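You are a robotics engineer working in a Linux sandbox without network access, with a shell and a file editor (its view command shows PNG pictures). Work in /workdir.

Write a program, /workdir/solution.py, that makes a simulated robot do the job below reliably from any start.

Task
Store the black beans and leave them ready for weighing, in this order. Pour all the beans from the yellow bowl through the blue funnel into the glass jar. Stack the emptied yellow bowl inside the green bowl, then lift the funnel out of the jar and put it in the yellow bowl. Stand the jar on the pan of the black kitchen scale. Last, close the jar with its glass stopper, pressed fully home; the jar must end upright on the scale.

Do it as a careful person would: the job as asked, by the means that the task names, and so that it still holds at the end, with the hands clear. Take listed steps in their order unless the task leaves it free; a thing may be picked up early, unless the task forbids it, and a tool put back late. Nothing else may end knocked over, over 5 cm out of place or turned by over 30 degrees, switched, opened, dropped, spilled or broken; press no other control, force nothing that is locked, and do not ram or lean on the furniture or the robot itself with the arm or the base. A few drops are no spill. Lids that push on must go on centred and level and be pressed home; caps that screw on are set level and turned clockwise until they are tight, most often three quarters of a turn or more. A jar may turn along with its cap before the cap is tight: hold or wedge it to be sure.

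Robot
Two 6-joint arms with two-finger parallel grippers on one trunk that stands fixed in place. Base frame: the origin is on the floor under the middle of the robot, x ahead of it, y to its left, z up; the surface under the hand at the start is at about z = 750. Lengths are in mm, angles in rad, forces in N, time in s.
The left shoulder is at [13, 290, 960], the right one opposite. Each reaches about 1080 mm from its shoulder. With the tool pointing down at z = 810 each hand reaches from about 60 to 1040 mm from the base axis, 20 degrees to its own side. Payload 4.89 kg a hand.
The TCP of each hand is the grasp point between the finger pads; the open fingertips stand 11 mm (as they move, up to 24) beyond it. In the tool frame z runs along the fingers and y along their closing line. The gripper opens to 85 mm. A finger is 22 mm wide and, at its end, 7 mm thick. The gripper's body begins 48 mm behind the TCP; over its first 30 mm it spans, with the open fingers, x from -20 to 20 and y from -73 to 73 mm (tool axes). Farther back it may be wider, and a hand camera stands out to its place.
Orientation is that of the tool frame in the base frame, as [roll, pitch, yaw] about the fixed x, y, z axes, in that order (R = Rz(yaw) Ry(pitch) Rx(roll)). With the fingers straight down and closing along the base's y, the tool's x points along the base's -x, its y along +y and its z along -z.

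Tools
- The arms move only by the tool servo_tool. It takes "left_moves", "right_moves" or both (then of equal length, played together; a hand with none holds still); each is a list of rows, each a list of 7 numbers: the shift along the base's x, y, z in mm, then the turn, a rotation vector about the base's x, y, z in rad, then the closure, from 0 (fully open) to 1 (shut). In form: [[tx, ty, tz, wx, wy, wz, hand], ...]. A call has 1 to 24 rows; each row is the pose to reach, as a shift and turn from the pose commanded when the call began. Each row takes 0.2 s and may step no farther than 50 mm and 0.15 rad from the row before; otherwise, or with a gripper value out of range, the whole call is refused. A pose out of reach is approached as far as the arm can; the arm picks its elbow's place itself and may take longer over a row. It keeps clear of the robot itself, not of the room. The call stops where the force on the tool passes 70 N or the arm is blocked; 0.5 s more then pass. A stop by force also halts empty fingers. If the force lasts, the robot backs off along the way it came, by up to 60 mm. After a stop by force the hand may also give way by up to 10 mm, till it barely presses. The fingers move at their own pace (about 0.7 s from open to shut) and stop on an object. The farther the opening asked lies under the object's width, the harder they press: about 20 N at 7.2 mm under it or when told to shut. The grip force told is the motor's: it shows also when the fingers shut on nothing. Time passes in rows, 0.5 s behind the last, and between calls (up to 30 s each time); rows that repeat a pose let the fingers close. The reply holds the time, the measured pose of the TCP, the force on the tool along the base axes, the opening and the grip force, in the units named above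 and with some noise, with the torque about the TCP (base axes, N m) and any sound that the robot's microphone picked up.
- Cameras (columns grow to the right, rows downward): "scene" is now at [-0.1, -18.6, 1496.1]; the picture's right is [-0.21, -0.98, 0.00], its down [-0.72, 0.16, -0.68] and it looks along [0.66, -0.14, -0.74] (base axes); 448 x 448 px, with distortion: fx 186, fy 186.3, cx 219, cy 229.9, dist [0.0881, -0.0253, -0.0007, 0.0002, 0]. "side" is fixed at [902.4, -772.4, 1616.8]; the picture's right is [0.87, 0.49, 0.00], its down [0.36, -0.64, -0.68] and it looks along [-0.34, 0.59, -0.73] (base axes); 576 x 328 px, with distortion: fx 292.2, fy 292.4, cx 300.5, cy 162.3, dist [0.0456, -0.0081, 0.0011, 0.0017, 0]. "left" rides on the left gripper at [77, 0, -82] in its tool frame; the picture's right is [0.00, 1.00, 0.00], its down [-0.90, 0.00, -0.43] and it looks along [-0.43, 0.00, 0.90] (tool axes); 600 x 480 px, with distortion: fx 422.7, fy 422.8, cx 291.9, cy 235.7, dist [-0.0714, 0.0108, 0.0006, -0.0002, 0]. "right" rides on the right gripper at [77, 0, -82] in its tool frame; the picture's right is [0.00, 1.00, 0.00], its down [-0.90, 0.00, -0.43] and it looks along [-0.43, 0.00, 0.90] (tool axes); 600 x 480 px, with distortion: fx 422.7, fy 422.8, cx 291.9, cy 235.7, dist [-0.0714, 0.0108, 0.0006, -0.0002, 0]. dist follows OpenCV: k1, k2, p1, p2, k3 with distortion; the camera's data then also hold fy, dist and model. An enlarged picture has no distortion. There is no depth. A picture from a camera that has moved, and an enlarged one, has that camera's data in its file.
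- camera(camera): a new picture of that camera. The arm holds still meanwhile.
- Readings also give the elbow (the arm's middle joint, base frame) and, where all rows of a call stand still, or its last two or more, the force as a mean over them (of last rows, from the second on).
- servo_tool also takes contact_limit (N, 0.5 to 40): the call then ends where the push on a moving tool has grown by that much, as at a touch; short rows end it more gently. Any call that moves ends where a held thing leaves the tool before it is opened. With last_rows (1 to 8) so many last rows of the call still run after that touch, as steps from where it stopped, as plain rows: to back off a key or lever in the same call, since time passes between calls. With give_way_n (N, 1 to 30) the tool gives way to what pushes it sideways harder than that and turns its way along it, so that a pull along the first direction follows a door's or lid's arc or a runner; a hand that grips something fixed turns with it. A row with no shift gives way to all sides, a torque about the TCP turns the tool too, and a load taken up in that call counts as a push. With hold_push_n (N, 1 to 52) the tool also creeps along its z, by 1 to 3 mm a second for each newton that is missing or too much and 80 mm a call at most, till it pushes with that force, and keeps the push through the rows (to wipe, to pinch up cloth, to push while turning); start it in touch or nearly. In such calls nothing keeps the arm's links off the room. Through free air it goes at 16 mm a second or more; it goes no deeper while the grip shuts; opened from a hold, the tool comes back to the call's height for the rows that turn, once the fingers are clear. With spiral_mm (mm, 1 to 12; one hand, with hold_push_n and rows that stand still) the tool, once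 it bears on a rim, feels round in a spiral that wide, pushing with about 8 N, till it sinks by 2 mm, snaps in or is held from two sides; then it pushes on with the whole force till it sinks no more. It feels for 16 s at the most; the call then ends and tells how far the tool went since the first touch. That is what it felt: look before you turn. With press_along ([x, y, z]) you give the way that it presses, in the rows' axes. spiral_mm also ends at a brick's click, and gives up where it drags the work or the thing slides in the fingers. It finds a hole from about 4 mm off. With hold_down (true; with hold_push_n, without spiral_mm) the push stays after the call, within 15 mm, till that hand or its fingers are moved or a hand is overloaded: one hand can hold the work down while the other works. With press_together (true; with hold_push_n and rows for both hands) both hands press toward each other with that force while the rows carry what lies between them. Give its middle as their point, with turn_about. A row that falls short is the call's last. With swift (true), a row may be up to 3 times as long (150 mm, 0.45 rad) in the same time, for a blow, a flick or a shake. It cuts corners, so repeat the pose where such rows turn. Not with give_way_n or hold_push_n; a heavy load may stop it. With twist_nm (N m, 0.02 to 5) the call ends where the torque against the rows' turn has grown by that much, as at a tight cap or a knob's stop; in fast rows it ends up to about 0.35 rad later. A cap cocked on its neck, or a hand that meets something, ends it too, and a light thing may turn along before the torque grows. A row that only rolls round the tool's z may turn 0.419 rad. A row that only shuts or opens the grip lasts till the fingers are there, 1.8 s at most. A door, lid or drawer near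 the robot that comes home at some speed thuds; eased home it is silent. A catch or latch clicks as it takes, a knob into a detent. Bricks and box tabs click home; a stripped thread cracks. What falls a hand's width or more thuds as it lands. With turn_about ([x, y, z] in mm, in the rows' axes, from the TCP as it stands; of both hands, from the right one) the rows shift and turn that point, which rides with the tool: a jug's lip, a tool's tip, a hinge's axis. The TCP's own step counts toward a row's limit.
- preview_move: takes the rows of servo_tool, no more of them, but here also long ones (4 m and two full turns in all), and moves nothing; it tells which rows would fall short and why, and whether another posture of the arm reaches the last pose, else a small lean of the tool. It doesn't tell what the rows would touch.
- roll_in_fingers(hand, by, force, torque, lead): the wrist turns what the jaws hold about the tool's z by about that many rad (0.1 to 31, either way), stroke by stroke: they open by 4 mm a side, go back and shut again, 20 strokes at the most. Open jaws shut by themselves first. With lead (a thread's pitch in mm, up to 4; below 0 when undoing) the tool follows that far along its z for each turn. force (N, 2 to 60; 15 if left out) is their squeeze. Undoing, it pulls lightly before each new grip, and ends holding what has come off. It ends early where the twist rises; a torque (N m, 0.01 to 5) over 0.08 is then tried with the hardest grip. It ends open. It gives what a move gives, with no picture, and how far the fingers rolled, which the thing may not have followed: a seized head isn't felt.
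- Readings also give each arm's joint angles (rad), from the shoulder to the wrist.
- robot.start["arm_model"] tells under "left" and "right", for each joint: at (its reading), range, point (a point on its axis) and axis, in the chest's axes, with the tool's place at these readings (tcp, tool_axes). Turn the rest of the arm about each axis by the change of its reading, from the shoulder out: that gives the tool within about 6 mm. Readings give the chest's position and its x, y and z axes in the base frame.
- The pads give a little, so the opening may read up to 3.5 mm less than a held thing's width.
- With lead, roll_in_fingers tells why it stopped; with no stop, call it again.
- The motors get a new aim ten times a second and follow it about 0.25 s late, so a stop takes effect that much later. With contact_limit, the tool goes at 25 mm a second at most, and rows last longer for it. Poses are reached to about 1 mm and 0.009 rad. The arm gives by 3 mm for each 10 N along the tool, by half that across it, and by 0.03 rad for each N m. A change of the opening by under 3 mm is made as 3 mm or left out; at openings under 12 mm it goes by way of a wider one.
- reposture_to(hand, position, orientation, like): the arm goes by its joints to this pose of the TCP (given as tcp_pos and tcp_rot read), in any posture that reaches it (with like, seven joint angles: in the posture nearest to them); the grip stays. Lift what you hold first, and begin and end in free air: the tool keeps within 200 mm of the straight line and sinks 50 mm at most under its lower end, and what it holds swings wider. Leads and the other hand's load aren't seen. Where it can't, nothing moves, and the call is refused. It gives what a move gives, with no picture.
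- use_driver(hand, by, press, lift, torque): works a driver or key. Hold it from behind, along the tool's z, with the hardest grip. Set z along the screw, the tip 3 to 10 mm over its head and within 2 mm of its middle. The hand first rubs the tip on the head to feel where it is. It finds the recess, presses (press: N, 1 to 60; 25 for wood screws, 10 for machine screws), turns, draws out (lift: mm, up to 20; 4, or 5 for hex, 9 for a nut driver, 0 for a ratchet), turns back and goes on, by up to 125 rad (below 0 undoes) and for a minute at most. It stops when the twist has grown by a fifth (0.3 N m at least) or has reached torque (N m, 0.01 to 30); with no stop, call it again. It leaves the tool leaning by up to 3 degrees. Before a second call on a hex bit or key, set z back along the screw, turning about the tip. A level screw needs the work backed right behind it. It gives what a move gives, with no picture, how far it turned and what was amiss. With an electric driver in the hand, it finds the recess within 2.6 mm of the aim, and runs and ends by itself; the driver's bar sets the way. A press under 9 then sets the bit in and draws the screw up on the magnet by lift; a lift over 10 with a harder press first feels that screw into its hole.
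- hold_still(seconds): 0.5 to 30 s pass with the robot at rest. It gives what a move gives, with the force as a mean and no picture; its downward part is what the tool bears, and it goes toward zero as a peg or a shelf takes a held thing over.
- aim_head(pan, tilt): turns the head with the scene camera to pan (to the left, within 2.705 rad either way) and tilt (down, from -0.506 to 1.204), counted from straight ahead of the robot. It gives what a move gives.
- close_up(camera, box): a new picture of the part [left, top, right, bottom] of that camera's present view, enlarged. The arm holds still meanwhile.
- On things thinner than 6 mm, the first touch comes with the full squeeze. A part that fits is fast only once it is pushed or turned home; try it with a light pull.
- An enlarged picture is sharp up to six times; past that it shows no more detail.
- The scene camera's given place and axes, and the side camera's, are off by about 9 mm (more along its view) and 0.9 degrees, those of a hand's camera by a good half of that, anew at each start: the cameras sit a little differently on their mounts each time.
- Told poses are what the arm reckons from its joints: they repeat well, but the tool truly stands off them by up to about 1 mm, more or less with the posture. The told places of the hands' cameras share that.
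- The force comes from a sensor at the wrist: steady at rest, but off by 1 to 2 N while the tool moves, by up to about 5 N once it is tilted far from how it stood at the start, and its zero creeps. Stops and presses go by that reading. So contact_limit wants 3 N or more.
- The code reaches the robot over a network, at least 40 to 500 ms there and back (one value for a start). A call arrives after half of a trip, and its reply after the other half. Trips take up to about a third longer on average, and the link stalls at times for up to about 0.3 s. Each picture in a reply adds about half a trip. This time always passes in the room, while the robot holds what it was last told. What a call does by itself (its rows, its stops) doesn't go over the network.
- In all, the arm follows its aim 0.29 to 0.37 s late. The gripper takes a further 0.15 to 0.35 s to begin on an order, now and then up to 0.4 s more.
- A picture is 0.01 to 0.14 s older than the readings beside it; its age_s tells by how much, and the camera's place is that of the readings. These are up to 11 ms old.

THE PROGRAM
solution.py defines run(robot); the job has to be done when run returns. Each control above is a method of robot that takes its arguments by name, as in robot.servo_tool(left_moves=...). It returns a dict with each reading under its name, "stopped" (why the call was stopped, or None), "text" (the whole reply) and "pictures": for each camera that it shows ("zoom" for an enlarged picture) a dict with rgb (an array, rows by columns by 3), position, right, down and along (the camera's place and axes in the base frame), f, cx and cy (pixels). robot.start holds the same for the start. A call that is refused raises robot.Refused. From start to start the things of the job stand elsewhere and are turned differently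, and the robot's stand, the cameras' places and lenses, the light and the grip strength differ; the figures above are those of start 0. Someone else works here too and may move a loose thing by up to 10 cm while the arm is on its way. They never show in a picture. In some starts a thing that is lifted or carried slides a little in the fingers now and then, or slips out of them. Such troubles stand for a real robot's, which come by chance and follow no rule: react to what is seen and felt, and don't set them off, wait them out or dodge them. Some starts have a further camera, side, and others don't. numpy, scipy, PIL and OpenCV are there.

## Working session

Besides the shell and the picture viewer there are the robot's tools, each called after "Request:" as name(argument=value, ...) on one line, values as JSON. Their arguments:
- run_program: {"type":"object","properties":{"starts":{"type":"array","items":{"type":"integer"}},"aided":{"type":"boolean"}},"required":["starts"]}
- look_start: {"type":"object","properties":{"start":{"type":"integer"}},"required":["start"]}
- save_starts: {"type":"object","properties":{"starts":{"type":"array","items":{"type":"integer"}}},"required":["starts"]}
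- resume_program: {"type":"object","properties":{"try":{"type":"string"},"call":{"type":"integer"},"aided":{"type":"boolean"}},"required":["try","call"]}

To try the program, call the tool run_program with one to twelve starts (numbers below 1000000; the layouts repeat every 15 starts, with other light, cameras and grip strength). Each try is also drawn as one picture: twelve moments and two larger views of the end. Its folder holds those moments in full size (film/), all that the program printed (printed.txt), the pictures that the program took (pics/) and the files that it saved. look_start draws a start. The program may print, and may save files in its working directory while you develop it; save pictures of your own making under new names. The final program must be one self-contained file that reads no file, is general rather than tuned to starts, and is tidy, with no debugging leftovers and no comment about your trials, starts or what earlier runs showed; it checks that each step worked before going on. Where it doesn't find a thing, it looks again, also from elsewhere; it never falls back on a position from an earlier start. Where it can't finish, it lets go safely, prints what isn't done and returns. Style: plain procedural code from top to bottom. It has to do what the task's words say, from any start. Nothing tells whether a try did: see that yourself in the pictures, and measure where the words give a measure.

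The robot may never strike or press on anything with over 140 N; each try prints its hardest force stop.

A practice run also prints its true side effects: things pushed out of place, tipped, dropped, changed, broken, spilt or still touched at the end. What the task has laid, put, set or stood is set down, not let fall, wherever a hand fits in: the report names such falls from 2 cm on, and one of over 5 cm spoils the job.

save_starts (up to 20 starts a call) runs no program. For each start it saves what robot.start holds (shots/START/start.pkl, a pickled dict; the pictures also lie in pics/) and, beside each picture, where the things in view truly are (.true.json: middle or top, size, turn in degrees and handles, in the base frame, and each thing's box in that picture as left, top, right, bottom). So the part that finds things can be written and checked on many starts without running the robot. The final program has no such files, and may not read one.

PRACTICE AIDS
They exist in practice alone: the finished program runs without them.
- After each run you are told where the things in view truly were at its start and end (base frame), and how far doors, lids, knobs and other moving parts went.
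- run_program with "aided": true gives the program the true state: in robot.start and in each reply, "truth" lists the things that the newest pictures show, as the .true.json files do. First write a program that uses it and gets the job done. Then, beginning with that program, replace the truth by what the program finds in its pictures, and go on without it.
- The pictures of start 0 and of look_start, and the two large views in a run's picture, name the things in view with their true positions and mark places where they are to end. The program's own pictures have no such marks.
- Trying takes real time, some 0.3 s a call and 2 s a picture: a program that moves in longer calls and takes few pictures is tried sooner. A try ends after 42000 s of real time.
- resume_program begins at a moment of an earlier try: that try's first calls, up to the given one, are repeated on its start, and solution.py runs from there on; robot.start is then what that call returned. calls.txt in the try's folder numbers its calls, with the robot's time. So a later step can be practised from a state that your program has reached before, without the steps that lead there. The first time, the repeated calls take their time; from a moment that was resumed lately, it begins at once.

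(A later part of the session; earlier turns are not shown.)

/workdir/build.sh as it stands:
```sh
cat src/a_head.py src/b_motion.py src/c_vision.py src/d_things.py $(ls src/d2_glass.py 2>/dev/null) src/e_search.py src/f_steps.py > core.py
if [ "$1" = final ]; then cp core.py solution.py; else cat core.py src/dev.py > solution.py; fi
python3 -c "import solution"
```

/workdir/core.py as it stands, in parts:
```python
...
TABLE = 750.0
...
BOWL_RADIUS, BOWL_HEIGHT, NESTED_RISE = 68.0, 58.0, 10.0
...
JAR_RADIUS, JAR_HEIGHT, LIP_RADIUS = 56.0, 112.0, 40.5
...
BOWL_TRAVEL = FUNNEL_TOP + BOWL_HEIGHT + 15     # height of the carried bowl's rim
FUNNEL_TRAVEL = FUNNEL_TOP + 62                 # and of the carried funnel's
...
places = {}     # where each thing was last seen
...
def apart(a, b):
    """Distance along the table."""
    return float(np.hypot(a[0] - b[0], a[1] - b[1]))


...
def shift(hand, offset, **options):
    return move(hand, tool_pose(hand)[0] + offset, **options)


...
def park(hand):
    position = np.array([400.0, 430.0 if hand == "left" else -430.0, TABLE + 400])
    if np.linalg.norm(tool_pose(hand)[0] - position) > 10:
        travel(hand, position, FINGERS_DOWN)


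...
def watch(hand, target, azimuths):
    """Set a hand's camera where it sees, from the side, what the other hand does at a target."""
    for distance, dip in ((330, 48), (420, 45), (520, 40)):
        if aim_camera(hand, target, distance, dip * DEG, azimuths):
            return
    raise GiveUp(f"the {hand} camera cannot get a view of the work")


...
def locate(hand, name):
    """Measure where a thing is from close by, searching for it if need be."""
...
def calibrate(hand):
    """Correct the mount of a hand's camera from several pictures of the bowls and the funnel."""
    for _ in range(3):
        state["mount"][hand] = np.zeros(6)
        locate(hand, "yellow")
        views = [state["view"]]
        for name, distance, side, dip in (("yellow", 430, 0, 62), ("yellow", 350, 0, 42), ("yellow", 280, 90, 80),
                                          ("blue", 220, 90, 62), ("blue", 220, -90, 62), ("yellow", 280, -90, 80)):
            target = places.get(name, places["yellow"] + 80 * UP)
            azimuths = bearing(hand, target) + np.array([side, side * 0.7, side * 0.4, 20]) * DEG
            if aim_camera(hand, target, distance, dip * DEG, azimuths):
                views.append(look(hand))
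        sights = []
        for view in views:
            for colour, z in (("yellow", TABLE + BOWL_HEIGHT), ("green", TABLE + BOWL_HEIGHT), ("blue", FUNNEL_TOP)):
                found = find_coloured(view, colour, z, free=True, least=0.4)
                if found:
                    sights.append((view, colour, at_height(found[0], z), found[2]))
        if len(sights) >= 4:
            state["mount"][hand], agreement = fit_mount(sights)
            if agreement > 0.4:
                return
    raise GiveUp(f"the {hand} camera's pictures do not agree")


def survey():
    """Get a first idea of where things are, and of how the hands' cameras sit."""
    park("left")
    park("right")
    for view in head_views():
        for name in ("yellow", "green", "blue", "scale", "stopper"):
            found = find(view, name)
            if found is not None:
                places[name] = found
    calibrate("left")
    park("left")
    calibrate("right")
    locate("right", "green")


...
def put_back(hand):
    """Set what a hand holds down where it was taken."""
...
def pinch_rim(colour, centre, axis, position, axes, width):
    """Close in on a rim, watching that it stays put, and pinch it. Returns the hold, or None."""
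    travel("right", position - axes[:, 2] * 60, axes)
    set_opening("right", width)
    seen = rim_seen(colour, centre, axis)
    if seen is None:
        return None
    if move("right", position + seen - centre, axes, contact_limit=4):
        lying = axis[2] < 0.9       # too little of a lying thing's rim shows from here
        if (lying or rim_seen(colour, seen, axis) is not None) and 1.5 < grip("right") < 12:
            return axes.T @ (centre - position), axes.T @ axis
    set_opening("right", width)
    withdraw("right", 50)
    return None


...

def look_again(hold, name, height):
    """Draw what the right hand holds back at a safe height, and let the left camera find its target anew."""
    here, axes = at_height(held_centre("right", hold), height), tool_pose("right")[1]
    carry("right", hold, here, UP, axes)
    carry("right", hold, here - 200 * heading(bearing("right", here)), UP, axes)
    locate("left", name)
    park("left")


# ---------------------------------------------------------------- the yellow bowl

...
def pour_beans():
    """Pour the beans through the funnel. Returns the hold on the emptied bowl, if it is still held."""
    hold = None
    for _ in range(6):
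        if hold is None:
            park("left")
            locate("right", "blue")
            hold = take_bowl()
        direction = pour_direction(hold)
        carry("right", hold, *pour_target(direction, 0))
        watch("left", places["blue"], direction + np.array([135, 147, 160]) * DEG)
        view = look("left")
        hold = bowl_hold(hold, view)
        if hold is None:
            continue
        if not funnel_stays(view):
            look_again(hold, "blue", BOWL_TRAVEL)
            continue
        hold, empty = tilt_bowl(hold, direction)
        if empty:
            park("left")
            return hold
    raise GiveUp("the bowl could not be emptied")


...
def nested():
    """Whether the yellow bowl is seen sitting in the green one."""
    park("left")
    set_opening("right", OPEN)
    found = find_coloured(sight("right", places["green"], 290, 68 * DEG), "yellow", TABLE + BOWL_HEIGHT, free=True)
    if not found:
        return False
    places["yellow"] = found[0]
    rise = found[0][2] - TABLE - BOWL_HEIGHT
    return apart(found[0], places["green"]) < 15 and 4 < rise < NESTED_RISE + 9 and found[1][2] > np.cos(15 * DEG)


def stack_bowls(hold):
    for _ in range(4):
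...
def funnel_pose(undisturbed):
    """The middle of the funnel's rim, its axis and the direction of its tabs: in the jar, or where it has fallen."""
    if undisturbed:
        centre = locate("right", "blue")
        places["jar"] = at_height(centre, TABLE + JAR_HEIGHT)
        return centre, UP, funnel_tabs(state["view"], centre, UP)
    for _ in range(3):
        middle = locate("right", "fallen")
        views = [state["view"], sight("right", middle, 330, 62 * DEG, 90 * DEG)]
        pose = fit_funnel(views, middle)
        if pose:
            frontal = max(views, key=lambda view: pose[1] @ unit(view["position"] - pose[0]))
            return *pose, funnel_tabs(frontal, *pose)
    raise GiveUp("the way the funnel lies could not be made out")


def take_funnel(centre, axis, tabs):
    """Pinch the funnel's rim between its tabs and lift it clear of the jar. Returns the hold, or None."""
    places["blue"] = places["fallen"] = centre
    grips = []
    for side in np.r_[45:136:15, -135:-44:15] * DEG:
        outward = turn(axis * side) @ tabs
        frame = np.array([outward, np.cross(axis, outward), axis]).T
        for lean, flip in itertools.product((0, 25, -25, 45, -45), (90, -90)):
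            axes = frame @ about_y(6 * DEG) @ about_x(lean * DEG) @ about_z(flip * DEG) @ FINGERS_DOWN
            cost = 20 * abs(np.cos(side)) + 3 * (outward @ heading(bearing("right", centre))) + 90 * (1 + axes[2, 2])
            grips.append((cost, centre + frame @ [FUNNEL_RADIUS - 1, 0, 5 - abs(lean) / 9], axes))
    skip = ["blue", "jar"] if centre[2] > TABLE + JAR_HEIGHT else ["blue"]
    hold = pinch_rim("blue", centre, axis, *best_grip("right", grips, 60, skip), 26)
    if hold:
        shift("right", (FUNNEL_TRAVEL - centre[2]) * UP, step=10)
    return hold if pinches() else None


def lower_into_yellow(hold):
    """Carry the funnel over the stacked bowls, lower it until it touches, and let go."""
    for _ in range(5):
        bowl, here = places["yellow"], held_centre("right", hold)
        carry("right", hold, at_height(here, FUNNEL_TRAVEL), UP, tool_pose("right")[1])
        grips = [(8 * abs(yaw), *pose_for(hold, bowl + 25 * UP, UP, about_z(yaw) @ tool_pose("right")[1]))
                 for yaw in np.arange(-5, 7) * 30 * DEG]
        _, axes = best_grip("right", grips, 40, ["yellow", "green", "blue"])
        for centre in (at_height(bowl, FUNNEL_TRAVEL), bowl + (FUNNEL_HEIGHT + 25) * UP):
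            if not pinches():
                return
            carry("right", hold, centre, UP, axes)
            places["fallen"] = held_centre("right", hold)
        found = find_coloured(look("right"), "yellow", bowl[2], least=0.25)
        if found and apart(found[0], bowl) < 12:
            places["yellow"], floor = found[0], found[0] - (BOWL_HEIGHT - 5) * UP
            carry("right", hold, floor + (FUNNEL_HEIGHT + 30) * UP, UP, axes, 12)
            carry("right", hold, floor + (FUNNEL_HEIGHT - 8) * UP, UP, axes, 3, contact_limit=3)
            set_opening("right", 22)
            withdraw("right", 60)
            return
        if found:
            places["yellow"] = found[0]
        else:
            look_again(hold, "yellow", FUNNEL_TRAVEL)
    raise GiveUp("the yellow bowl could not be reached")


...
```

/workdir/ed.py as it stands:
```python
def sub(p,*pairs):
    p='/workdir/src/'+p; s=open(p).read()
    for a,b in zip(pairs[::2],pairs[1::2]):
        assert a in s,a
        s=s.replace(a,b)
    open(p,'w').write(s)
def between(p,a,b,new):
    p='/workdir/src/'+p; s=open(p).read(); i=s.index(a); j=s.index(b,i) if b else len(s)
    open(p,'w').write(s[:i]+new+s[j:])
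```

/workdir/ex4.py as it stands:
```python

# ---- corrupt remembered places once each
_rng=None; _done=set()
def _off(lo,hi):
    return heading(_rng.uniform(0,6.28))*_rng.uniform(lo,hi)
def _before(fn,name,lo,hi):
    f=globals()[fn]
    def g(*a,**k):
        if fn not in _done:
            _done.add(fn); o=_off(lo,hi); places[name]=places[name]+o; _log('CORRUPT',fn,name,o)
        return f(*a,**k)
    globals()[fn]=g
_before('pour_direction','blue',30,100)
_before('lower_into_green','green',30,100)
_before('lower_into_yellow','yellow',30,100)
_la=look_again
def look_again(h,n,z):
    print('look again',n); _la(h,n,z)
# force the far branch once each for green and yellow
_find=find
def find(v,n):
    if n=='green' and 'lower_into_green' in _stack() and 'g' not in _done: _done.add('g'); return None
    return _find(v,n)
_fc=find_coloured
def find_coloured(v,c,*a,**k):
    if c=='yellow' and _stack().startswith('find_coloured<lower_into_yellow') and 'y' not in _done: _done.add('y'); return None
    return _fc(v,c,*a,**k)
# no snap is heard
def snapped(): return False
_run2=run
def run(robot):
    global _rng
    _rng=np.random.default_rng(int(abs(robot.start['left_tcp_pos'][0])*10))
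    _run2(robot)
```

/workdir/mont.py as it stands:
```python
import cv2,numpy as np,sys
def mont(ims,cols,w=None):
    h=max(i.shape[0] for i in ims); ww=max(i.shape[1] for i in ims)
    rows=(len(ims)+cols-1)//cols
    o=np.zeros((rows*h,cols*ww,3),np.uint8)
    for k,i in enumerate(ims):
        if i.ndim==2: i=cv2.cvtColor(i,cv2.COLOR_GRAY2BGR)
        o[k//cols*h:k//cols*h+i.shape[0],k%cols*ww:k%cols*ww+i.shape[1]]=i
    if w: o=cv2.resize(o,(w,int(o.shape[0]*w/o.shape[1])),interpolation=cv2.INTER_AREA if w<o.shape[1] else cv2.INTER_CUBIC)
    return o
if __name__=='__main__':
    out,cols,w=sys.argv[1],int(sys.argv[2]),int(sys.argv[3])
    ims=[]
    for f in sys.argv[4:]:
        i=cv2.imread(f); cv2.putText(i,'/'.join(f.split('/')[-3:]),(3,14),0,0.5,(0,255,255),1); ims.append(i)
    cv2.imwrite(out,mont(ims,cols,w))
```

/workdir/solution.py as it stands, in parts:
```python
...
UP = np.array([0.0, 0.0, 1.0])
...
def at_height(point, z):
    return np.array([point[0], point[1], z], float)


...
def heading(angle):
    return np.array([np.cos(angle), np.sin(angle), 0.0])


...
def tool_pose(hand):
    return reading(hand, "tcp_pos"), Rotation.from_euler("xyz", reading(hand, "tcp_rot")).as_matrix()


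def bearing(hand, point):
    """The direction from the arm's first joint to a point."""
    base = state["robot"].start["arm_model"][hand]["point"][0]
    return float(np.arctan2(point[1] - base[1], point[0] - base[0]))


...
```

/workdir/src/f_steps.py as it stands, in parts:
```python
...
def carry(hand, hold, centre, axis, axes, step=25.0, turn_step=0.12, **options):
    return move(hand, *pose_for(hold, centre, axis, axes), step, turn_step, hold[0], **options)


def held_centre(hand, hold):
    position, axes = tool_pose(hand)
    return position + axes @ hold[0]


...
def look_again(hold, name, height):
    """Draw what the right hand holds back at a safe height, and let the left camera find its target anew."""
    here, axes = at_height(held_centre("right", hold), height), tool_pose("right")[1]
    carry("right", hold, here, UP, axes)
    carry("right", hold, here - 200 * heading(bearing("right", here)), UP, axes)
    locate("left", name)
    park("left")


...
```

Request:
run_program(starts=[1,7,8,9,10,11,13,14], aided=true)

```text
start 1: the program ran to its end; ended at 487 s after 266 calls; force stops 0; side effects: none; picture: runs/022_start1/film.png
truly, at the start (base frame, mm): bowl middle [605.0, 35.0, 779.0], turned 90.0 degrees; glass jar middle [730.0, 24.0, 806.0], turned 85.0 degrees; green bowl top [637.0, -165.0, 755.0], turned 71.0 degrees; funnel middle [730.0, 20.0, 856.0], turned 90.0 degrees; yellow bowl top [605.0, 35.0, 755.0], turned 90.0 degrees; kitchen scale pan top [427.0, 2.0, 768.0], turned 180.0 degrees; bowl middle [637.0, -165.0, 779.0], turned 71.0 degrees; kitchen scale middle [427.0, 20.0, 759.0], turned 180.0 degrees
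truly, at the end (base frame, mm): bowl middle [635.0, -165.0, 790.0], turned 95.0 degrees; glass jar middle [428.0, 0.0, 824.0], turned 85.0 degrees; green bowl top [637.0, -165.0, 755.0], turned 72.0 degrees; funnel middle [636.0, -170.0, 802.0], turned 86.0 degrees; yellow bowl top [633.0, -165.0, 766.0], turned 95.0 degrees; kitchen scale pan top [427.0, 2.0, 768.0], turned -180.0 degrees
truly, parts that move: kitchen scale tare button slides from 0 (shut) to 2 (open) mm: -0 at the start, -0 to -0 on the way, -0 at the end
112 FUNNEL NOT STAYING
look again blue
look again green
look again yellow
real 516 pics 80

start 7: the program ran to its end; ended at 564 s after 276 calls; force stops 0; side effects: none; picture: runs/022_start7/film.png
truly, at the start (base frame, mm): bowl middle [715.0, 49.0, 779.0], turned 115.0 degrees; glass jar middle [723.0, -163.0, 806.0], turned 85.0 degrees; green bowl top [663.0, -446.0, 755.0], turned -14.0 degrees; funnel middle [723.0, -167.0, 856.0], turned 90.0 degrees; yellow bowl top [715.0, 49.0, 755.0], turned 115.0 degrees; kitchen scale pan top [420.0, -185.0, 768.0], turned -180.0 degrees; kitchen scale middle [420.0, -167.0, 759.0], turned -180.0 degrees
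truly, at the end (base frame, mm): bowl middle [662.0, -445.0, 789.0], turned 99.0 degrees; glass jar middle [421.0, -182.0, 824.0], turned 86.0 degrees; green bowl top [663.0, -446.0, 755.0], turned -14.0 degrees; funnel middle [663.0, -449.0, 801.0], turned 87.0 degrees; yellow bowl top [661.0, -444.0, 765.0], turned 99.0 degrees; kitchen scale pan top [420.0, -185.0, 768.0], turned -180.0 degrees; glass stopper middle [421.0, -182.0, 888.0], turned 90.0 degrees
truly, parts that move: kitchen scale tare button slides from 0 (shut) to 2 (open) mm: -0 at the start, -0 to -0 on the way, -0 at the end
112 FUNNEL NOT STAYING
look again blue
look again green
look again yellow
real 597 pics 81

start 8: the program ran to its end; ended at 472 s after 281 calls; force stops 0; side effects: none; picture: runs/022_start8/film.png
truly, at the start (base frame, mm): bowl middle [784.0, 45.0, 779.0], turned 25.0 degrees; glass jar middle [773.0, -125.0, 806.0], turned 85.0 degrees; green bowl top [834.0, -301.0, 755.0], turned 95.0 degrees; funnel middle [773.0, -129.0, 856.0], turned 90.0 degrees; yellow bowl top [784.0, 45.0, 755.0], turned 25.0 degrees; kitchen scale pan top [470.0, -147.0, 768.0], turned -180.0 degrees; kitchen scale tare button middle [415.0, -43.0, 769.0], slid to -0.0 (shut 0.0, open 2.0)
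truly, at the end (base frame, mm): bowl middle [835.0, -301.0, 788.0], turned 28.0 degrees; glass jar middle [472.0, -145.0, 824.0], turned 85.0 degrees; green bowl top [835.0, -301.0, 755.0], turned 95.0 degrees; funnel middle [832.0, -303.0, 800.0], turned 88.0 degrees; yellow bowl top [835.0, -301.0, 764.0], turned 28.0 degrees; kitchen scale pan top [470.0, -147.0, 768.0], turned -180.0 degrees; glass stopper middle [472.0, -145.0, 888.0], turned 90.0 degrees
truly, parts that move: kitchen scale tare button slides from 0 (shut) to 2 (open) mm: -0 at the start, -0 to -0 on the way, -0 at the end
89 FUNNEL NOT STAYING
look again blue
look again green
look again yellow
real 509 pics 82

start 9: the program ran to its end; ended at 300 s after 175 calls; force stops 0; side effects: none; picture: runs/022_start9/film.png
truly, at the start (base frame, mm): bowl middle [548.0, -17.0, 779.0], turned 90.0 degrees; glass jar middle [673.0, -28.0, 806.0], turned 85.0 degrees; green bowl top [846.0, -194.0, 755.0], turned -156.0 degrees; funnel middle [673.0, -32.0, 856.0], turned 90.0 degrees; yellow bowl top [548.0, -17.0, 755.0], turned 90.0 degrees; kitchen scale pan top [370.0, -50.0, 768.0], turned -180.0 degrees; glass stopper middle [648.0, 313.0, 772.0], turned 90.0 degrees
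truly, at the end (base frame, mm): bowl middle [547.0, -2.0, 779.0], turned 99.0 degrees; glass jar middle [673.0, -28.0, 806.0], turned 85.0 degrees; green bowl top [846.0, -194.0, 755.0], turned -156.0 degrees; funnel middle [673.0, -32.0, 855.0], turned 85.0 degrees; yellow bowl top [547.0, -2.0, 755.0], turned 99.0 degrees; kitchen scale pan top [370.0, -50.0, 768.0], turned -180.0 degrees
truly, parts that move: kitchen scale tare button slides from 0 (shut) to 2 (open) mm: -0 at the start, -0 to -0 on the way, -0 at the end
109 FUNNEL NOT STAYING
look again blue
look again green
Not done: stack the bowls, put the funnel in the bowl, stand the jar on the scale, close the jar (the green bowl was not found).
294 PUT BACK right 
real 349 pics 64

start 10: the program ran to its end; ended at 539 s after 342 calls; force stops 0; side effects: none; picture: runs/022_start10/film.png
truly, at the start (base frame, mm): bowl middle [598.0, -38.0, 779.0], turned 90.0 degrees; glass jar middle [723.0, -49.0, 806.0], turned 85.0 degrees; green bowl top [705.0, -395.0, 755.0], turned 87.0 degrees; funnel middle [723.0, -53.0, 856.0], turned 90.0 degrees; yellow bowl top [598.0, -38.0, 755.0], turned 90.0 degrees; kitchen scale pan top [420.0, -71.0, 768.0], turned -180.0 degrees
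truly, at the end (base frame, mm): bowl middle [706.0, -395.0, 788.0], turned 20.0 degrees; glass jar middle [418.0, -69.0, 824.0], turned 87.0 degrees; green bowl top [706.0, -395.0, 755.0], turned 88.0 degrees; funnel middle [701.0, -396.0, 800.0], turned 93.0 degrees; yellow bowl top [706.0, -395.0, 764.0], turned 20.0 degrees; kitchen scale pan top [420.0, -71.0, 768.0], turned -180.0 degrees; glass stopper middle [418.0, -69.0, 888.0], turned 90.0 degrees
truly, parts that move: kitchen scale tare button slides from 0 (shut) to 2 (open) mm: -0 at the start, -0 to -0 on the way, -0 at the end
95 FUNNEL NOT STAYING
look again blue
look again green
look again yellow
real 621 pics 108

start 11: the program ran to its end; ended at 450 s after 263 calls; force stops 0; side effects: none; picture: runs/022_start11/film.png
truly, at the start (base frame, mm): bowl middle [648.0, 22.0, 779.0], turned 90.0 degrees; glass jar middle [773.0, 11.0, 806.0], turned 85.0 degrees; green bowl top [555.0, -298.0, 755.0], turned 24.0 degrees; funnel middle [773.0, 7.0, 856.0], turned 90.0 degrees; yellow bowl top [648.0, 22.0, 755.0], turned 90.0 degrees; kitchen scale pan top [470.0, -11.0, 768.0], turned -180.0 degrees; bowl middle [555.0, -298.0, 779.0], turned 24.0 degrees
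truly, at the end (base frame, mm): bowl middle [553.0, -298.0, 792.0], turned 83.0 degrees; glass jar middle [469.0, -11.0, 824.0], turned 85.0 degrees; green bowl top [555.0, -298.0, 755.0], turned 23.0 degrees; funnel middle [553.0, -301.0, 804.0], turned 86.0 degrees; yellow bowl top [551.0, -297.0, 768.0], turned 83.0 degrees; kitchen scale pan top [470.0, -11.0, 768.0], turned -180.0 degrees; bowl middle [555.0, -298.0, 779.0], turned 23.0 degrees
truly, parts that move: kitchen scale tare button slides from 0 (shut) to 2 (open) mm: -0 at the start, -0 to -0 on the way, -0 at the end
101 FUNNEL NOT STAYING
look again blue
look again green
214 SHORT right [249.2, -384.4, 973.8] [330.5, -357.7, 973.4] carry<lower_into_green<g:green<stack_bowls<stack_bowls
look again yellow
real 495 pics 78

start 13: the program ran to its end; ended at 502 s after 292 calls; force stops 0; side effects: none; picture: runs/022_start13/film.png
truly, at the start (base frame, mm): bowl middle [670.0, 70.0, 779.0], turned 92.0 degrees; glass jar middle [773.0, -183.0, 806.0], turned 85.0 degrees; green bowl top [600.0, -452.0, 755.0], turned -87.0 degrees; funnel middle [773.0, -187.0, 856.0], turned 90.0 degrees; yellow bowl top [670.0, 70.0, 755.0], turned 92.0 degrees; kitchen scale pan top [470.0, -205.0, 768.0], turned -180.0 degrees
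truly, at the end (base frame, mm): bowl middle [597.0, -451.0, 790.0], turned 49.0 degrees; glass jar middle [470.0, -206.0, 824.0], turned 85.0 degrees; green bowl top [600.0, -452.0, 755.0], turned -87.0 degrees; funnel middle [598.0, -459.0, 802.0], turned 87.0 degrees; yellow bowl top [595.0, -450.0, 766.0], turned 49.0 degrees; kitchen scale pan top [470.0, -205.0, 768.0], turned -180.0 degrees; glass stopper middle [470.0, -206.0, 888.0], turned 93.0 degrees; bowl middle [600.0, -452.0, 779.0], turned -87.0 degrees
truly, parts that move: kitchen scale tare button slides from 0 (shut) to 2 (open) mm: -0 at the start, -0 to -0 on the way, -0 at the end
98 FUNNEL NOT STAYING
look again blue
look again green
211 SHORT right [255.0, -469.8, 970.4] [321.9, -479.6, 970.1] carry<lower_into_green<g:green<stack_bowls<stack_bowls
look again yellow
real 541 pics 85

start 14: the program ran to its end; ended at 408 s after 255 calls; force stops 0; side effects: none; picture: runs/022_start14/film.png
truly, at the start (base frame, mm): bowl middle [654.0, -188.0, 779.0], turned 6.0 degrees; glass jar middle [673.0, -19.0, 806.0], turned 85.0 degrees; green bowl top [578.0, -450.0, 755.0], turned -152.0 degrees; funnel middle [673.0, -23.0, 856.0], turned 90.0 degrees; yellow bowl top [654.0, -188.0, 755.0], turned 6.0 degrees; kitchen scale pan top [370.0, -41.0, 768.0], turned -180.0 degrees; bowl middle [578.0, -450.0, 779.0], turned -152.0 degrees
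truly, at the end (base frame, mm): bowl middle [576.0, -450.0, 792.0], turned -9.0 degrees; glass jar middle [371.0, -41.0, 824.0], turned 85.0 degrees; green bowl top [578.0, -450.0, 755.0], turned -152.0 degrees; funnel middle [576.0, -455.0, 804.0], turned 87.0 degrees; yellow bowl top [575.0, -449.0, 768.0], turned -9.0 degrees; kitchen scale pan top [370.0, -41.0, 768.0], turned -180.0 degrees; bowl middle [578.0, -450.0, 779.0], turned -152.0 degrees
truly, parts that move: kitchen scale tare button slides from 0 (shut) to 2 (open) mm: -0 at the start, -0 to -0 on the way, -0 at the end
96 FUNNEL NOT STAYING
look again blue
look again green
look again yellow
real 443 pics 76
```

```bash
cd /workdir && sed -n '/CORRUPT lower_into_green/,$p' runs/022_start9/log.txt | cut -c1-200 | head; sed -n '/CORRUPT lower_into_green/,/CORRUPT lower_into_y/p' runs/022_start10/log.txt | cut -c1-200 | head -20;  python3 dv.py 22 4 320 9/53:g 54:g 55:g 56:g 57:g 58:g 59:g 60:g 61:g 62:g 63:g 64:g; for s in 1 7 8 10 11 13 14; do echo == $s; grep -E "load|press" runs/022_start$s/log.txt | cut -c1-110; done
```

```text
221 CORRUPT lower_into_green green [26.3, 79.3, 0.0]
290 servo stopped in row 11 (right hand): TOUCH  [] [485.3, -34.1, 814.2] [1.2, 0.5, 0.8] w 3.6 move<put_back
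294 PUT BACK right 
270 CORRUPT lower_into_green green [30.7, -35.6, 0.0]
280 held v79 yellow [8.4, -61.0, 29.7] [-21.7, -20.8, -48.7] tilt 2.1 err ([-0.7, -1.7, 0.7], 1) w 3.4
286 locate v81 left green [705.1, -397.1, 808.0] err [0.1, -2.1]
299 INHAND v82 yellow bowl [28.0, -41.8, 76.7] tilt None
319 PUT v86 yellow bowl [705.0, -395.0, 764.0] tilt None
319 nested v86 -> True
327 spill view v87
329 locate v88 right blue [721.4, -47.8, 892.0] err [-1.6, 1.2]
329 funnel_pose v88 [721.4, -47.8, 856.0] [0.0, 0.0, 57.3] [1.3, 57.3, 0.0] [722.0, -52.0, 855.0] 3
341 grip right 5.3
343 CORRUPT lower_into_yellow yellow [-38.1, -56.5, 0.0]
== 1
455 load 0.6
463 servo  15 [] [428.3, -0.4, 910.5] [-3.0, 2.1, 15.1] w 50.8 press<seat_stopper<close_jar
466 servo  30 ['heard: snap'] [428.2, -0.4, 909.3] [-4.7, 4.1, 26.4] w 50.8 press<seat_stopper<close_jar
469 servo  50 [] [428.4, -0.6, 908.0] [-8.3, 7.8, 47.8] w 50.8 press<seat_stopper<close_jar
472 servo  2 [] [428.4, -0.0, 908.1] [-0.9, -1.8, 0.1] w 50.8 press<seat_stopper<close_jar
474 load 5.5
== 7
530 load -0.1
539 servo  15 ['heard: snap'] [419.7, -184.0, 908.9] [-2.8, -0.7, 13.4] w 50.9 press<seat_stopper<close_jar
542 servo  30 [] [419.7, -184.1, 908.9] [-3.9, 4.6, 27.5] w 50.9 press<seat_stopper<close_jar
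545 servo  50 [] [420.1, -184.4, 907.4] [-6.1, 6.0, 47.9] w 50.9 press<seat_stopper<close_jar
548 servo  2 [] [420.0, -183.6, 907.6] [-0.1, -1.2, 0.6] w 50.9 press<seat_stopper<close_jar
550 load 5.5
== 8
442 load 0.6
450 servo  15 ['heard: snap'] [472.5, -146.3, 908.6] [-1.7, -1.2, 12.8] w 50.8 press<seat_stopper<close_jar
453 servo  30 [] [472.5, -146.3, 908.5] [-4.3, 1.2, 29.3] w 50.8 press<seat_stopper<close_jar
456 servo  50 [] [472.6, -146.3, 908.4] [-7.3, 5.0, 49.7] w 50.8 press<seat_stopper<close_jar
458 servo  2 [] [472.5, -145.6, 908.4] [-0.7, 0.0, 0.6] w 50.8 press<seat_stopper<close_jar
460 load 5.4
== 10
509 load 1.1
516 servo  15 [] [419.0, -70.3, 910.8] [-1.6, 1.4, 13.6] w 50.9 press<seat_stopper<close_jar
519 servo  30 ['heard: snap'] [418.6, -70.4, 908.8] [-5.5, 5.3, 30.2] w 50.9 press<seat_stopper<close_jar
522 servo  50 [] [418.7, -70.5, 908.7] [-8.1, 8.8, 48.4] w 50.9 press<seat_stopper<close_jar
524 servo  2 [] [418.7, -70.6, 908.8] [-0.5, 0.2, 0.2] w 50.9 press<seat_stopper<close_jar
526 load 5.6
== 11
421 load 1.0
429 servo  15 [] [468.4, -12.3, 909.6] [-2.2, 0.1, 15.9] w 50.8 press<seat_stopper<close_jar
431 servo  30 ['heard: snap'] [468.2, -12.1, 908.5] [-4.7, 2.0, 29.2] w 50.8 press<seat_stopper<close_jar
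434 servo  50 [] [468.3, -12.1, 908.4] [-7.7, 4.4, 47.5] w 50.8 press<seat_stopper<close_jar
436 servo  2 [] [468.3, -11.8, 908.5] [0.6, 0.3, 0.1] w 50.8 press<seat_stopper<close_jar
438 load 6.0
== 13
472 load 1.4
480 servo  15 [] [470.2, -206.1, 910.7] [-1.8, 2.7, 14.5] w 50.9 press<seat_stopper<close_jar
483 servo  30 ['heard: snap'] [469.9, -205.8, 909.4] [-3.8, 5.7, 28.7] w 50.9 press<seat_stopper<close_jar
485 servo  50 [] [470.0, -206.1, 908.1] [-6.8, 9.4, 47.8] w 50.9 press<seat_stopper<close_jar
488 servo  2 [] [470.0, -206.1, 908.2] [-0.7, 0.9, 0.3] w 50.9 press<seat_stopper<close_jar
489 load 6.1
== 14
380 load 1.3
388 servo  15 [] [370.4, -41.6, 909.3] [-2.3, 1.8, 13.5] w 50.8 press<seat_stopper<close_jar
390 servo  30 ['heard: snap'] [370.1, -41.7, 908.2] [-4.7, 5.1, 28.6] w 50.8 press<seat_stopper<close_jar
393 servo  50 [] [370.2, -41.9, 907.7] [-8.0, 9.2, 49.9] w 50.8 press<seat_stopper<close_jar
395 servo  2 [] [370.2, -41.6, 907.7] [-0.2, 0.2, 0.1] w 50.8 press<seat_stopper<close_jar
397 load 6.2
```

View /workdir/v/a.png

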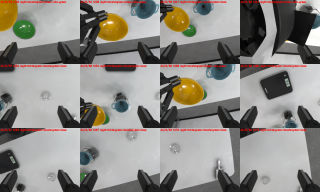

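```bash
cd /workdir && python3 dv.py 22 4 1280 9/53:g 54:g 55:g 56:g 57:g 58:g 59:g 60:g
```

```text
(no output)
```

View /workdir/v/a.png

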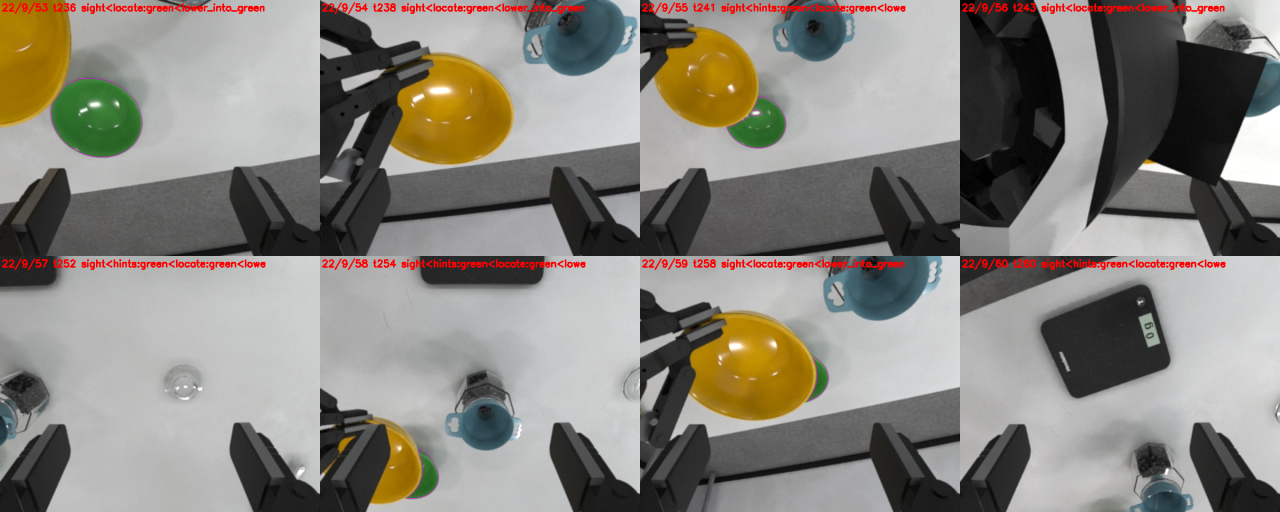

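```bash
cd /workdir && python3 - <<'EOF'
from ed import *
sub('f_steps.py','''    """Draw what the right hand holds back at a safe height, and let the left camera find its target anew."""
    here, axes = at_height(held_centre("right", hold), height), tool_pose("right")[1]
    carry("right", hold, here, UP, axes)
    carry("right", hold, here - 200 * heading(bearing("right", here)), UP, axes)
''','''    """Take what the right hand holds aside at a safe height, and let the left camera find its target anew."""
    (x, y, _), axes = held_centre("right", hold), tool_pose("right")[1]
    for centre in ((x, y, height), (np.clip(x, 560, 700), y - 240, height)):
        carry("right", hold, np.array(centre), UP, axes)
''')
EOF
sed -i 's/^def snapped(): return False//' ex4.py
sh build.sh && cat ex4.py >> solution.py && python3 -c "import solution"
```

```text
(no output)
```

Request:
run_program(starts=[9,11,13,6,5,12,0], aided=true)

```text
start 9: the program ran to its end; ended at 456 s after 249 calls; force stops 0; side effects: none; picture: runs/023_start9/film.png
truly, at the start (base frame, mm): bowl middle [548.0, -17.0, 779.0], turned 90.0 degrees; glass jar middle [673.0, -28.0, 806.0], turned 85.0 degrees; green bowl top [846.0, -194.0, 755.0], turned -156.0 degrees; funnel middle [673.0, -32.0, 856.0], turned 90.0 degrees; yellow bowl top [548.0, -17.0, 755.0], turned 90.0 degrees; kitchen scale pan top [370.0, -50.0, 768.0], turned -180.0 degrees; glass stopper middle [648.0, 313.0, 772.0], turned 90.0 degrees
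truly, at the end (base frame, mm): bowl middle [843.0, -193.0, 793.0], turned 82.0 degrees; glass jar middle [370.0, -50.0, 824.0], turned 85.0 degrees; green bowl top [846.0, -194.0, 755.0], turned -156.0 degrees; funnel middle [845.0, -197.0, 805.0], turned 87.0 degrees; yellow bowl top [841.0, -193.0, 769.0], turned 82.0 degrees; kitchen scale pan top [370.0, -50.0, 768.0], turned -180.0 degrees
truly, parts that move: kitchen scale tare button slides from 0 (shut) to 2 (open) mm: -0 at the start, -0 to -0 on the way, -0 at the end
104 FUNNEL NOT STAYING
look again blue
look again green
look again yellow
real 511 pics 75

start 11: the program ran to its end; ended at 508 s after 308 calls; force stops 0; side effects: none; picture: runs/023_start11/film.png
truly, at the start (base frame, mm): bowl middle [648.0, 22.0, 779.0], turned 90.0 degrees; glass jar middle [773.0, 11.0, 806.0], turned 85.0 degrees; green bowl top [555.0, -298.0, 755.0], turned 24.0 degrees; funnel middle [773.0, 7.0, 856.0], turned 90.0 degrees; yellow bowl top [648.0, 22.0, 755.0], turned 90.0 degrees; kitchen scale pan top [470.0, -11.0, 768.0], turned -180.0 degrees; bowl middle [555.0, -298.0, 779.0], turned 24.0 degrees
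truly, at the end (base frame, mm): bowl middle [553.0, -297.0, 792.0], turned 83.0 degrees; glass jar middle [469.0, -10.0, 824.0], turned 83.0 degrees; green bowl top [555.0, -298.0, 755.0], turned 24.0 degrees; funnel middle [552.0, -302.0, 804.0], turned 81.0 degrees; yellow bowl top [551.0, -297.0, 768.0], turned 83.0 degrees; kitchen scale pan top [470.0, -11.0, 768.0], turned -180.0 degrees; bowl middle [555.0, -298.0, 779.0], turned 24.0 degrees
truly, parts that move: kitchen scale tare button slides from 0 (shut) to 2 (open) mm: -0 at the start, -0 to -0 on the way, -0 at the end
98 FUNNEL NOT STAYING
look again blue
look again green
212 SHORT right [506.8, -562.1, 971.6] [495.8, -514.8, 971.4] carry<lower_into_green<g:green<stack_bowls<stack_bowls
look again yellow
366 servo stopped in row 7 (right hand): the held thing left the tool  [] [769.1, 8.6, 904.8] [0.6, 0.2, -0.9] w 59.6 move<lower_onto_scale<move_jar
real 557 pics 90

start 13: the program ran to its end; ended at 491 s after 288 calls; force stops 0; side effects: none; picture: runs/023_start13/film.png
truly, at the start (base frame, mm): bowl middle [670.0, 70.0, 779.0], turned 92.0 degrees; glass jar middle [773.0, -183.0, 806.0], turned 85.0 degrees; green bowl top [600.0, -452.0, 755.0], turned -87.0 degrees; funnel middle [773.0, -187.0, 856.0], turned 90.0 degrees; yellow bowl top [670.0, 70.0, 755.0], turned 92.0 degrees; kitchen scale pan top [470.0, -205.0, 768.0], turned -180.0 degrees
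truly, at the end (base frame, mm): bowl middle [601.0, -452.0, 788.0], turned 48.0 degrees; glass jar middle [470.0, -205.0, 824.0], turned 85.0 degrees; green bowl top [601.0, -452.0, 755.0], turned -87.0 degrees; funnel middle [599.0, -456.0, 800.0], turned 91.0 degrees; yellow bowl top [601.0, -452.0, 764.0], turned 48.0 degrees; kitchen scale pan top [470.0, -205.0, 768.0], turned -180.0 degrees; glass stopper middle [470.0, -205.0, 888.0], turned 90.0 degrees; bowl middle [601.0, -452.0, 779.0], turned -87.0 degrees
truly, parts that move: kitchen scale tare button slides from 0 (shut) to 2 (open) mm: -0 at the start, -0 to -0 on the way, -0 at the end
95 FUNNEL NOT STAYING
look again blue
look again green
look again yellow
real 529 pics 85

start 6: the program ran to its end; ended at 365 s after 200 calls; force stops 0; side effects: none; picture: runs/023_start6/film.png
truly, at the start (base frame, mm): bowl middle [695.0, 0.0, 779.0], turned 2.0 degrees; glass jar middle [723.0, -207.0, 806.0], turned 85.0 degrees; green bowl top [897.0, -431.0, 755.0], turned 32.0 degrees; funnel middle [723.0, -211.0, 856.0], turned 90.0 degrees; yellow bowl top [695.0, 0.0, 755.0], turned 2.0 degrees; kitchen scale pan top [420.0, -229.0, 768.0], turned -180.0 degrees
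truly, at the end (base frame, mm): bowl middle [894.0, -431.0, 792.0], turned -9.0 degrees; glass jar middle [721.0, -205.0, 806.0], turned 86.0 degrees; green bowl top [897.0, -431.0, 755.0], turned 32.0 degrees; funnel middle [720.0, -208.0, 855.0], turned 88.0 degrees; yellow bowl top [892.0, -431.0, 768.0], turned -9.0 degrees; kitchen scale pan top [420.0, -229.0, 768.0], turned -180.0 degrees; kitchen scale middle [420.0, -211.0, 759.0], turned -180.0 degrees
truly, parts that move: kitchen scale tare button slides from 0 (shut) to 2 (open) mm: -0 at the start, -0 to -0 on the way, -0 at the end
103 FUNNEL NOT STAYING
look again blue
look again green
look again yellow
Not done: put the funnel in the bowl, stand the jar on the scale, close the jar (the yellow bowl was not found).
360 PUT BACK right 
real 433 pics 71

start 5: the program ran to its end; ended at 489 s after 291 calls; force stops 0; side effects: none; picture: runs/023_start5/film.png
truly, at the start (base frame, mm): bowl middle [648.0, -153.0, 779.0], turned 90.0 degrees; glass jar middle [773.0, -164.0, 806.0], turned 85.0 degrees; green bowl top [609.0, -497.0, 755.0], turned -103.0 degrees; funnel middle [773.0, -168.0, 856.0], turned 90.0 degrees; yellow bowl top [648.0, -153.0, 755.0], turned 90.0 degrees; kitchen scale pan top [470.0, -186.0, 768.0], turned -180.0 degrees; bowl middle [609.0, -497.0, 779.0], turned -103.0 degrees
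truly, at the end (base frame, mm): bowl middle [610.0, -497.0, 788.0], turned 8.0 degrees; glass jar middle [470.0, -186.0, 824.0], turned 85.0 degrees; green bowl top [609.0, -497.0, 755.0], turned -105.0 degrees; funnel middle [607.0, -500.0, 800.0], turned 87.0 degrees; yellow bowl top [610.0, -497.0, 764.0], turned 8.0 degrees; kitchen scale pan top [470.0, -186.0, 768.0], turned -180.0 degrees; glass stopper middle [470.0, -186.0, 888.0], turned 90.0 degrees; bowl middle [609.0, -497.0, 779.0], turned -105.0 degrees
truly, parts that move: kitchen scale tare button slides from 0 (shut) to 2 (open) mm: -0 at the start, -0 to -0 on the way, -0 at the end
105 FUNNEL NOT STAYING
look again blue
look again green
look again yellow
real 525 pics 86

start 12: the program ran to its end; ended at 434 s after 249 calls; force stops 0; side effects: none; picture: runs/023_start12/film.png
truly, at the start (base frame, mm): bowl middle [581.0, -169.0, 779.0], turned 90.0 degrees; glass jar middle [691.0, -26.0, 806.0], turned 85.0 degrees; green bowl top [795.0, -314.0, 755.0], turned 109.0 degrees; funnel middle [691.0, -30.0, 856.0], turned 90.0 degrees; yellow bowl top [581.0, -169.0, 755.0], turned 90.0 degrees; kitchen scale pan top [388.0, -48.0, 768.0], turned -180.0 degrees
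truly, at the end (base frame, mm): bowl middle [792.0, -312.0, 791.0], turned 84.0 degrees; glass jar middle [389.0, -48.0, 824.0], turned 85.0 degrees; green bowl top [795.0, -313.0, 755.0], turned 109.0 degrees; funnel middle [795.0, -319.0, 803.0], turned 85.0 degrees; yellow bowl top [790.0, -312.0, 767.0], turned 84.0 degrees; kitchen scale pan top [388.0, -48.0, 768.0], turned -180.0 degrees
truly, parts that move: kitchen scale tare button slides from 0 (shut) to 2 (open) mm: -0 at the start, -0 to -0 on the way, -0 at the end
98 FUNNEL NOT STAYING
look again blue
look again green
look again yellow
real 482 pics 75

start 0: the program ran to its end; ended at 363 s after 204 calls; force stops 0; side effects: none; picture: runs/023_start0/film.png
truly, at the start (base frame, mm): bowl middle [671.0, -11.0, 779.0], turned 91.0 degrees; glass jar middle [723.0, -169.0, 806.0], turned 85.0 degrees; green bowl top [787.0, -492.0, 755.0], turned 125.0 degrees; funnel middle [723.0, -173.0, 856.0], turned 90.0 degrees; yellow bowl top [671.0, -11.0, 755.0], turned 91.0 degrees; kitchen scale pan top [420.0, -191.0, 768.0], turned -180.0 degrees
truly, at the end (base frame, mm): bowl middle [787.0, -492.0, 792.0], turned 66.0 degrees; glass jar middle [722.0, -167.0, 806.0], turned 86.0 degrees; green bowl top [789.0, -492.0, 755.0], turned 125.0 degrees; funnel middle [721.0, -171.0, 855.0], turned 87.0 degrees; yellow bowl top [785.0, -491.0, 768.0], turned 66.0 degrees; kitchen scale pan top [420.0, -191.0, 768.0], turned -180.0 degrees
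truly, parts that move: kitchen scale tare button slides from 0 (shut) to 2 (open) mm: -0 at the start, -0 to -0 on the way, -0 at the end
103 FUNNEL NOT STAYING
look again blue
look again green
look again yellow
Not done: put the funnel in the bowl, stand the jar on the scale, close the jar (the yellow bowl was not found).
358 PUT BACK right 
real 426 pics 73
```

```bash
cd /workdir && python3 dv.py 23 4 1280 6/61:y 62:y 63:y 64:y 0/63:y 64:y 65:y 66:y; sed -n '/left the tool/,$p' runs/023_start11/log.txt | cut -c1-180 | head -12
```

```text
366 servo stopped in row 7 (right hand): the held thing left the tool  [] [769.1, 8.6, 904.8] [0.6, 0.2, -0.9] w 59.6 move<lower_onto_scale<move_jar
374 locate v78 right scale [468.0, -12.0, 768.0] err [-2.0, -1.0]
377 locate v79 right jar [767.9, 7.6, 862.0] err [-2.1, -0.4]
383 servo stopped in row 2 (right hand): TOUCH  [] [768.7, 6.7, 856.9] [0.5, 0.4, 0.6] w 85.2 move<grip_glass:jar<move_jar
388 locate v81 right scale [468.0, -12.0, 768.0] err [-2.0, -1.0]
392 locate v82 right jar [767.5, 8.0, 862.0] err [-2.5, -0.0]
402 grip right 80.4
416 INHAND v84 glass jar [-1.2, 0.1, 52.8] tilt 0
424 servo stopped in row 9 (right hand): TOUCH  [] [467.5, -11.4, 876.9] [0.3, 0.1, -2.0] w 80.4 move<lower_onto_scale<move_jar
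432 grip right 80.4
432 crosswise right True [467.8, -11.3, 877.0]
444 PUT v85 glass jar [468.0, -11.0, 824.0] tilt 0
```

View /workdir/v/a.png

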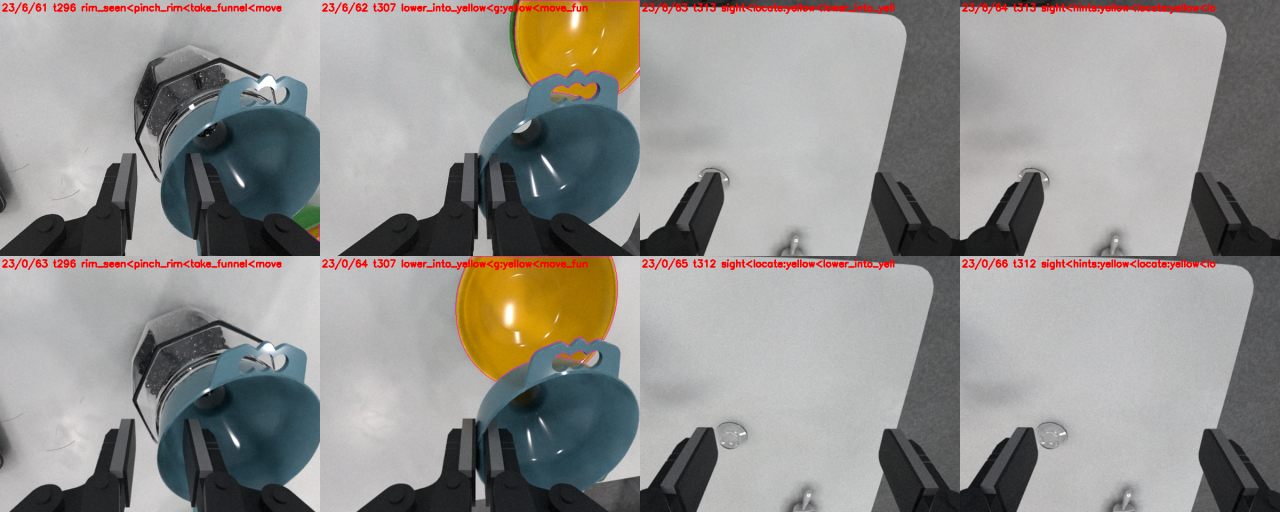

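```bash
cd /workdir && python3 - <<'EOF'
from ed import *
between('f_steps.py','def look_again','# ---------------------------------------------------------------- the yellow bowl','')
sub('f_steps.py','''            look_again(hold, "blue", BOWL_TRAVEL)
''','''            shift("right", [0, -240, 0], step=25)
            locate("left", "blue")
            park("left")
''',
'''        if seen is None:
            look_again(hold, "green", BOWL_TRAVEL)
        else:
            places["green"] = seen
            park("left")
''','''        park("left")
        if seen is None:
            put_back("right")
            locate("right", "green")
            return
        places["green"] = seen
''',
'''        if found and apart(found[0], bowl) < 12:
            places["yellow"], floor = found[0], found[0] - (BOWL_HEIGHT - 5) * UP
''','''        if not found:
            put_back("right")
            locate("right", "yellow")
            return
        places["yellow"] = found[0]
        if apart(found[0], bowl) < 12:
            floor = found[0] - (BOWL_HEIGHT - 5) * UP
''',
'''        if found:
            places["yellow"] = found[0]
        else:
            look_again(hold, "yellow", FUNNEL_TRAVEL)
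''','',
'''        places["jar"] = at_height(centre, TABLE + JAR_HEIGHT)
        return centre, UP''','''        return centre, UP''',
'''    skip = ["blue", "jar"] if centre[2] > TABLE + JAR_HEIGHT else ["blue"]
''','''    skip = ["blue"]
    if centre[2] > TABLE + JAR_HEIGHT:
        places["jar"] = at_height(centre, TABLE + JAR_HEIGHT)
        skip.append("jar")
''')
sub('e_search.py','((330, 48), (420, 45), (520, 40))','((330, 48), (420, 45), (520, 40), (640, 36))')
s=open('ex4.py').read()
i=s.index('_la=look_again'); j=s.index('# force')
open('ex4.py','w').write(s[:i]+s[j:])
EOF
sh build.sh && cat ex4.py >> solution.py && python3 -c "import solution"; sed -n '/^def pinches/,/^def bowl_grips/p' core.py
```

```text
def pinches():
    return holds("right", 1.5, 12)


# ---------------------------------------------------------------- the yellow bowl

def bowl_grips(centre, liked_yaw):
```

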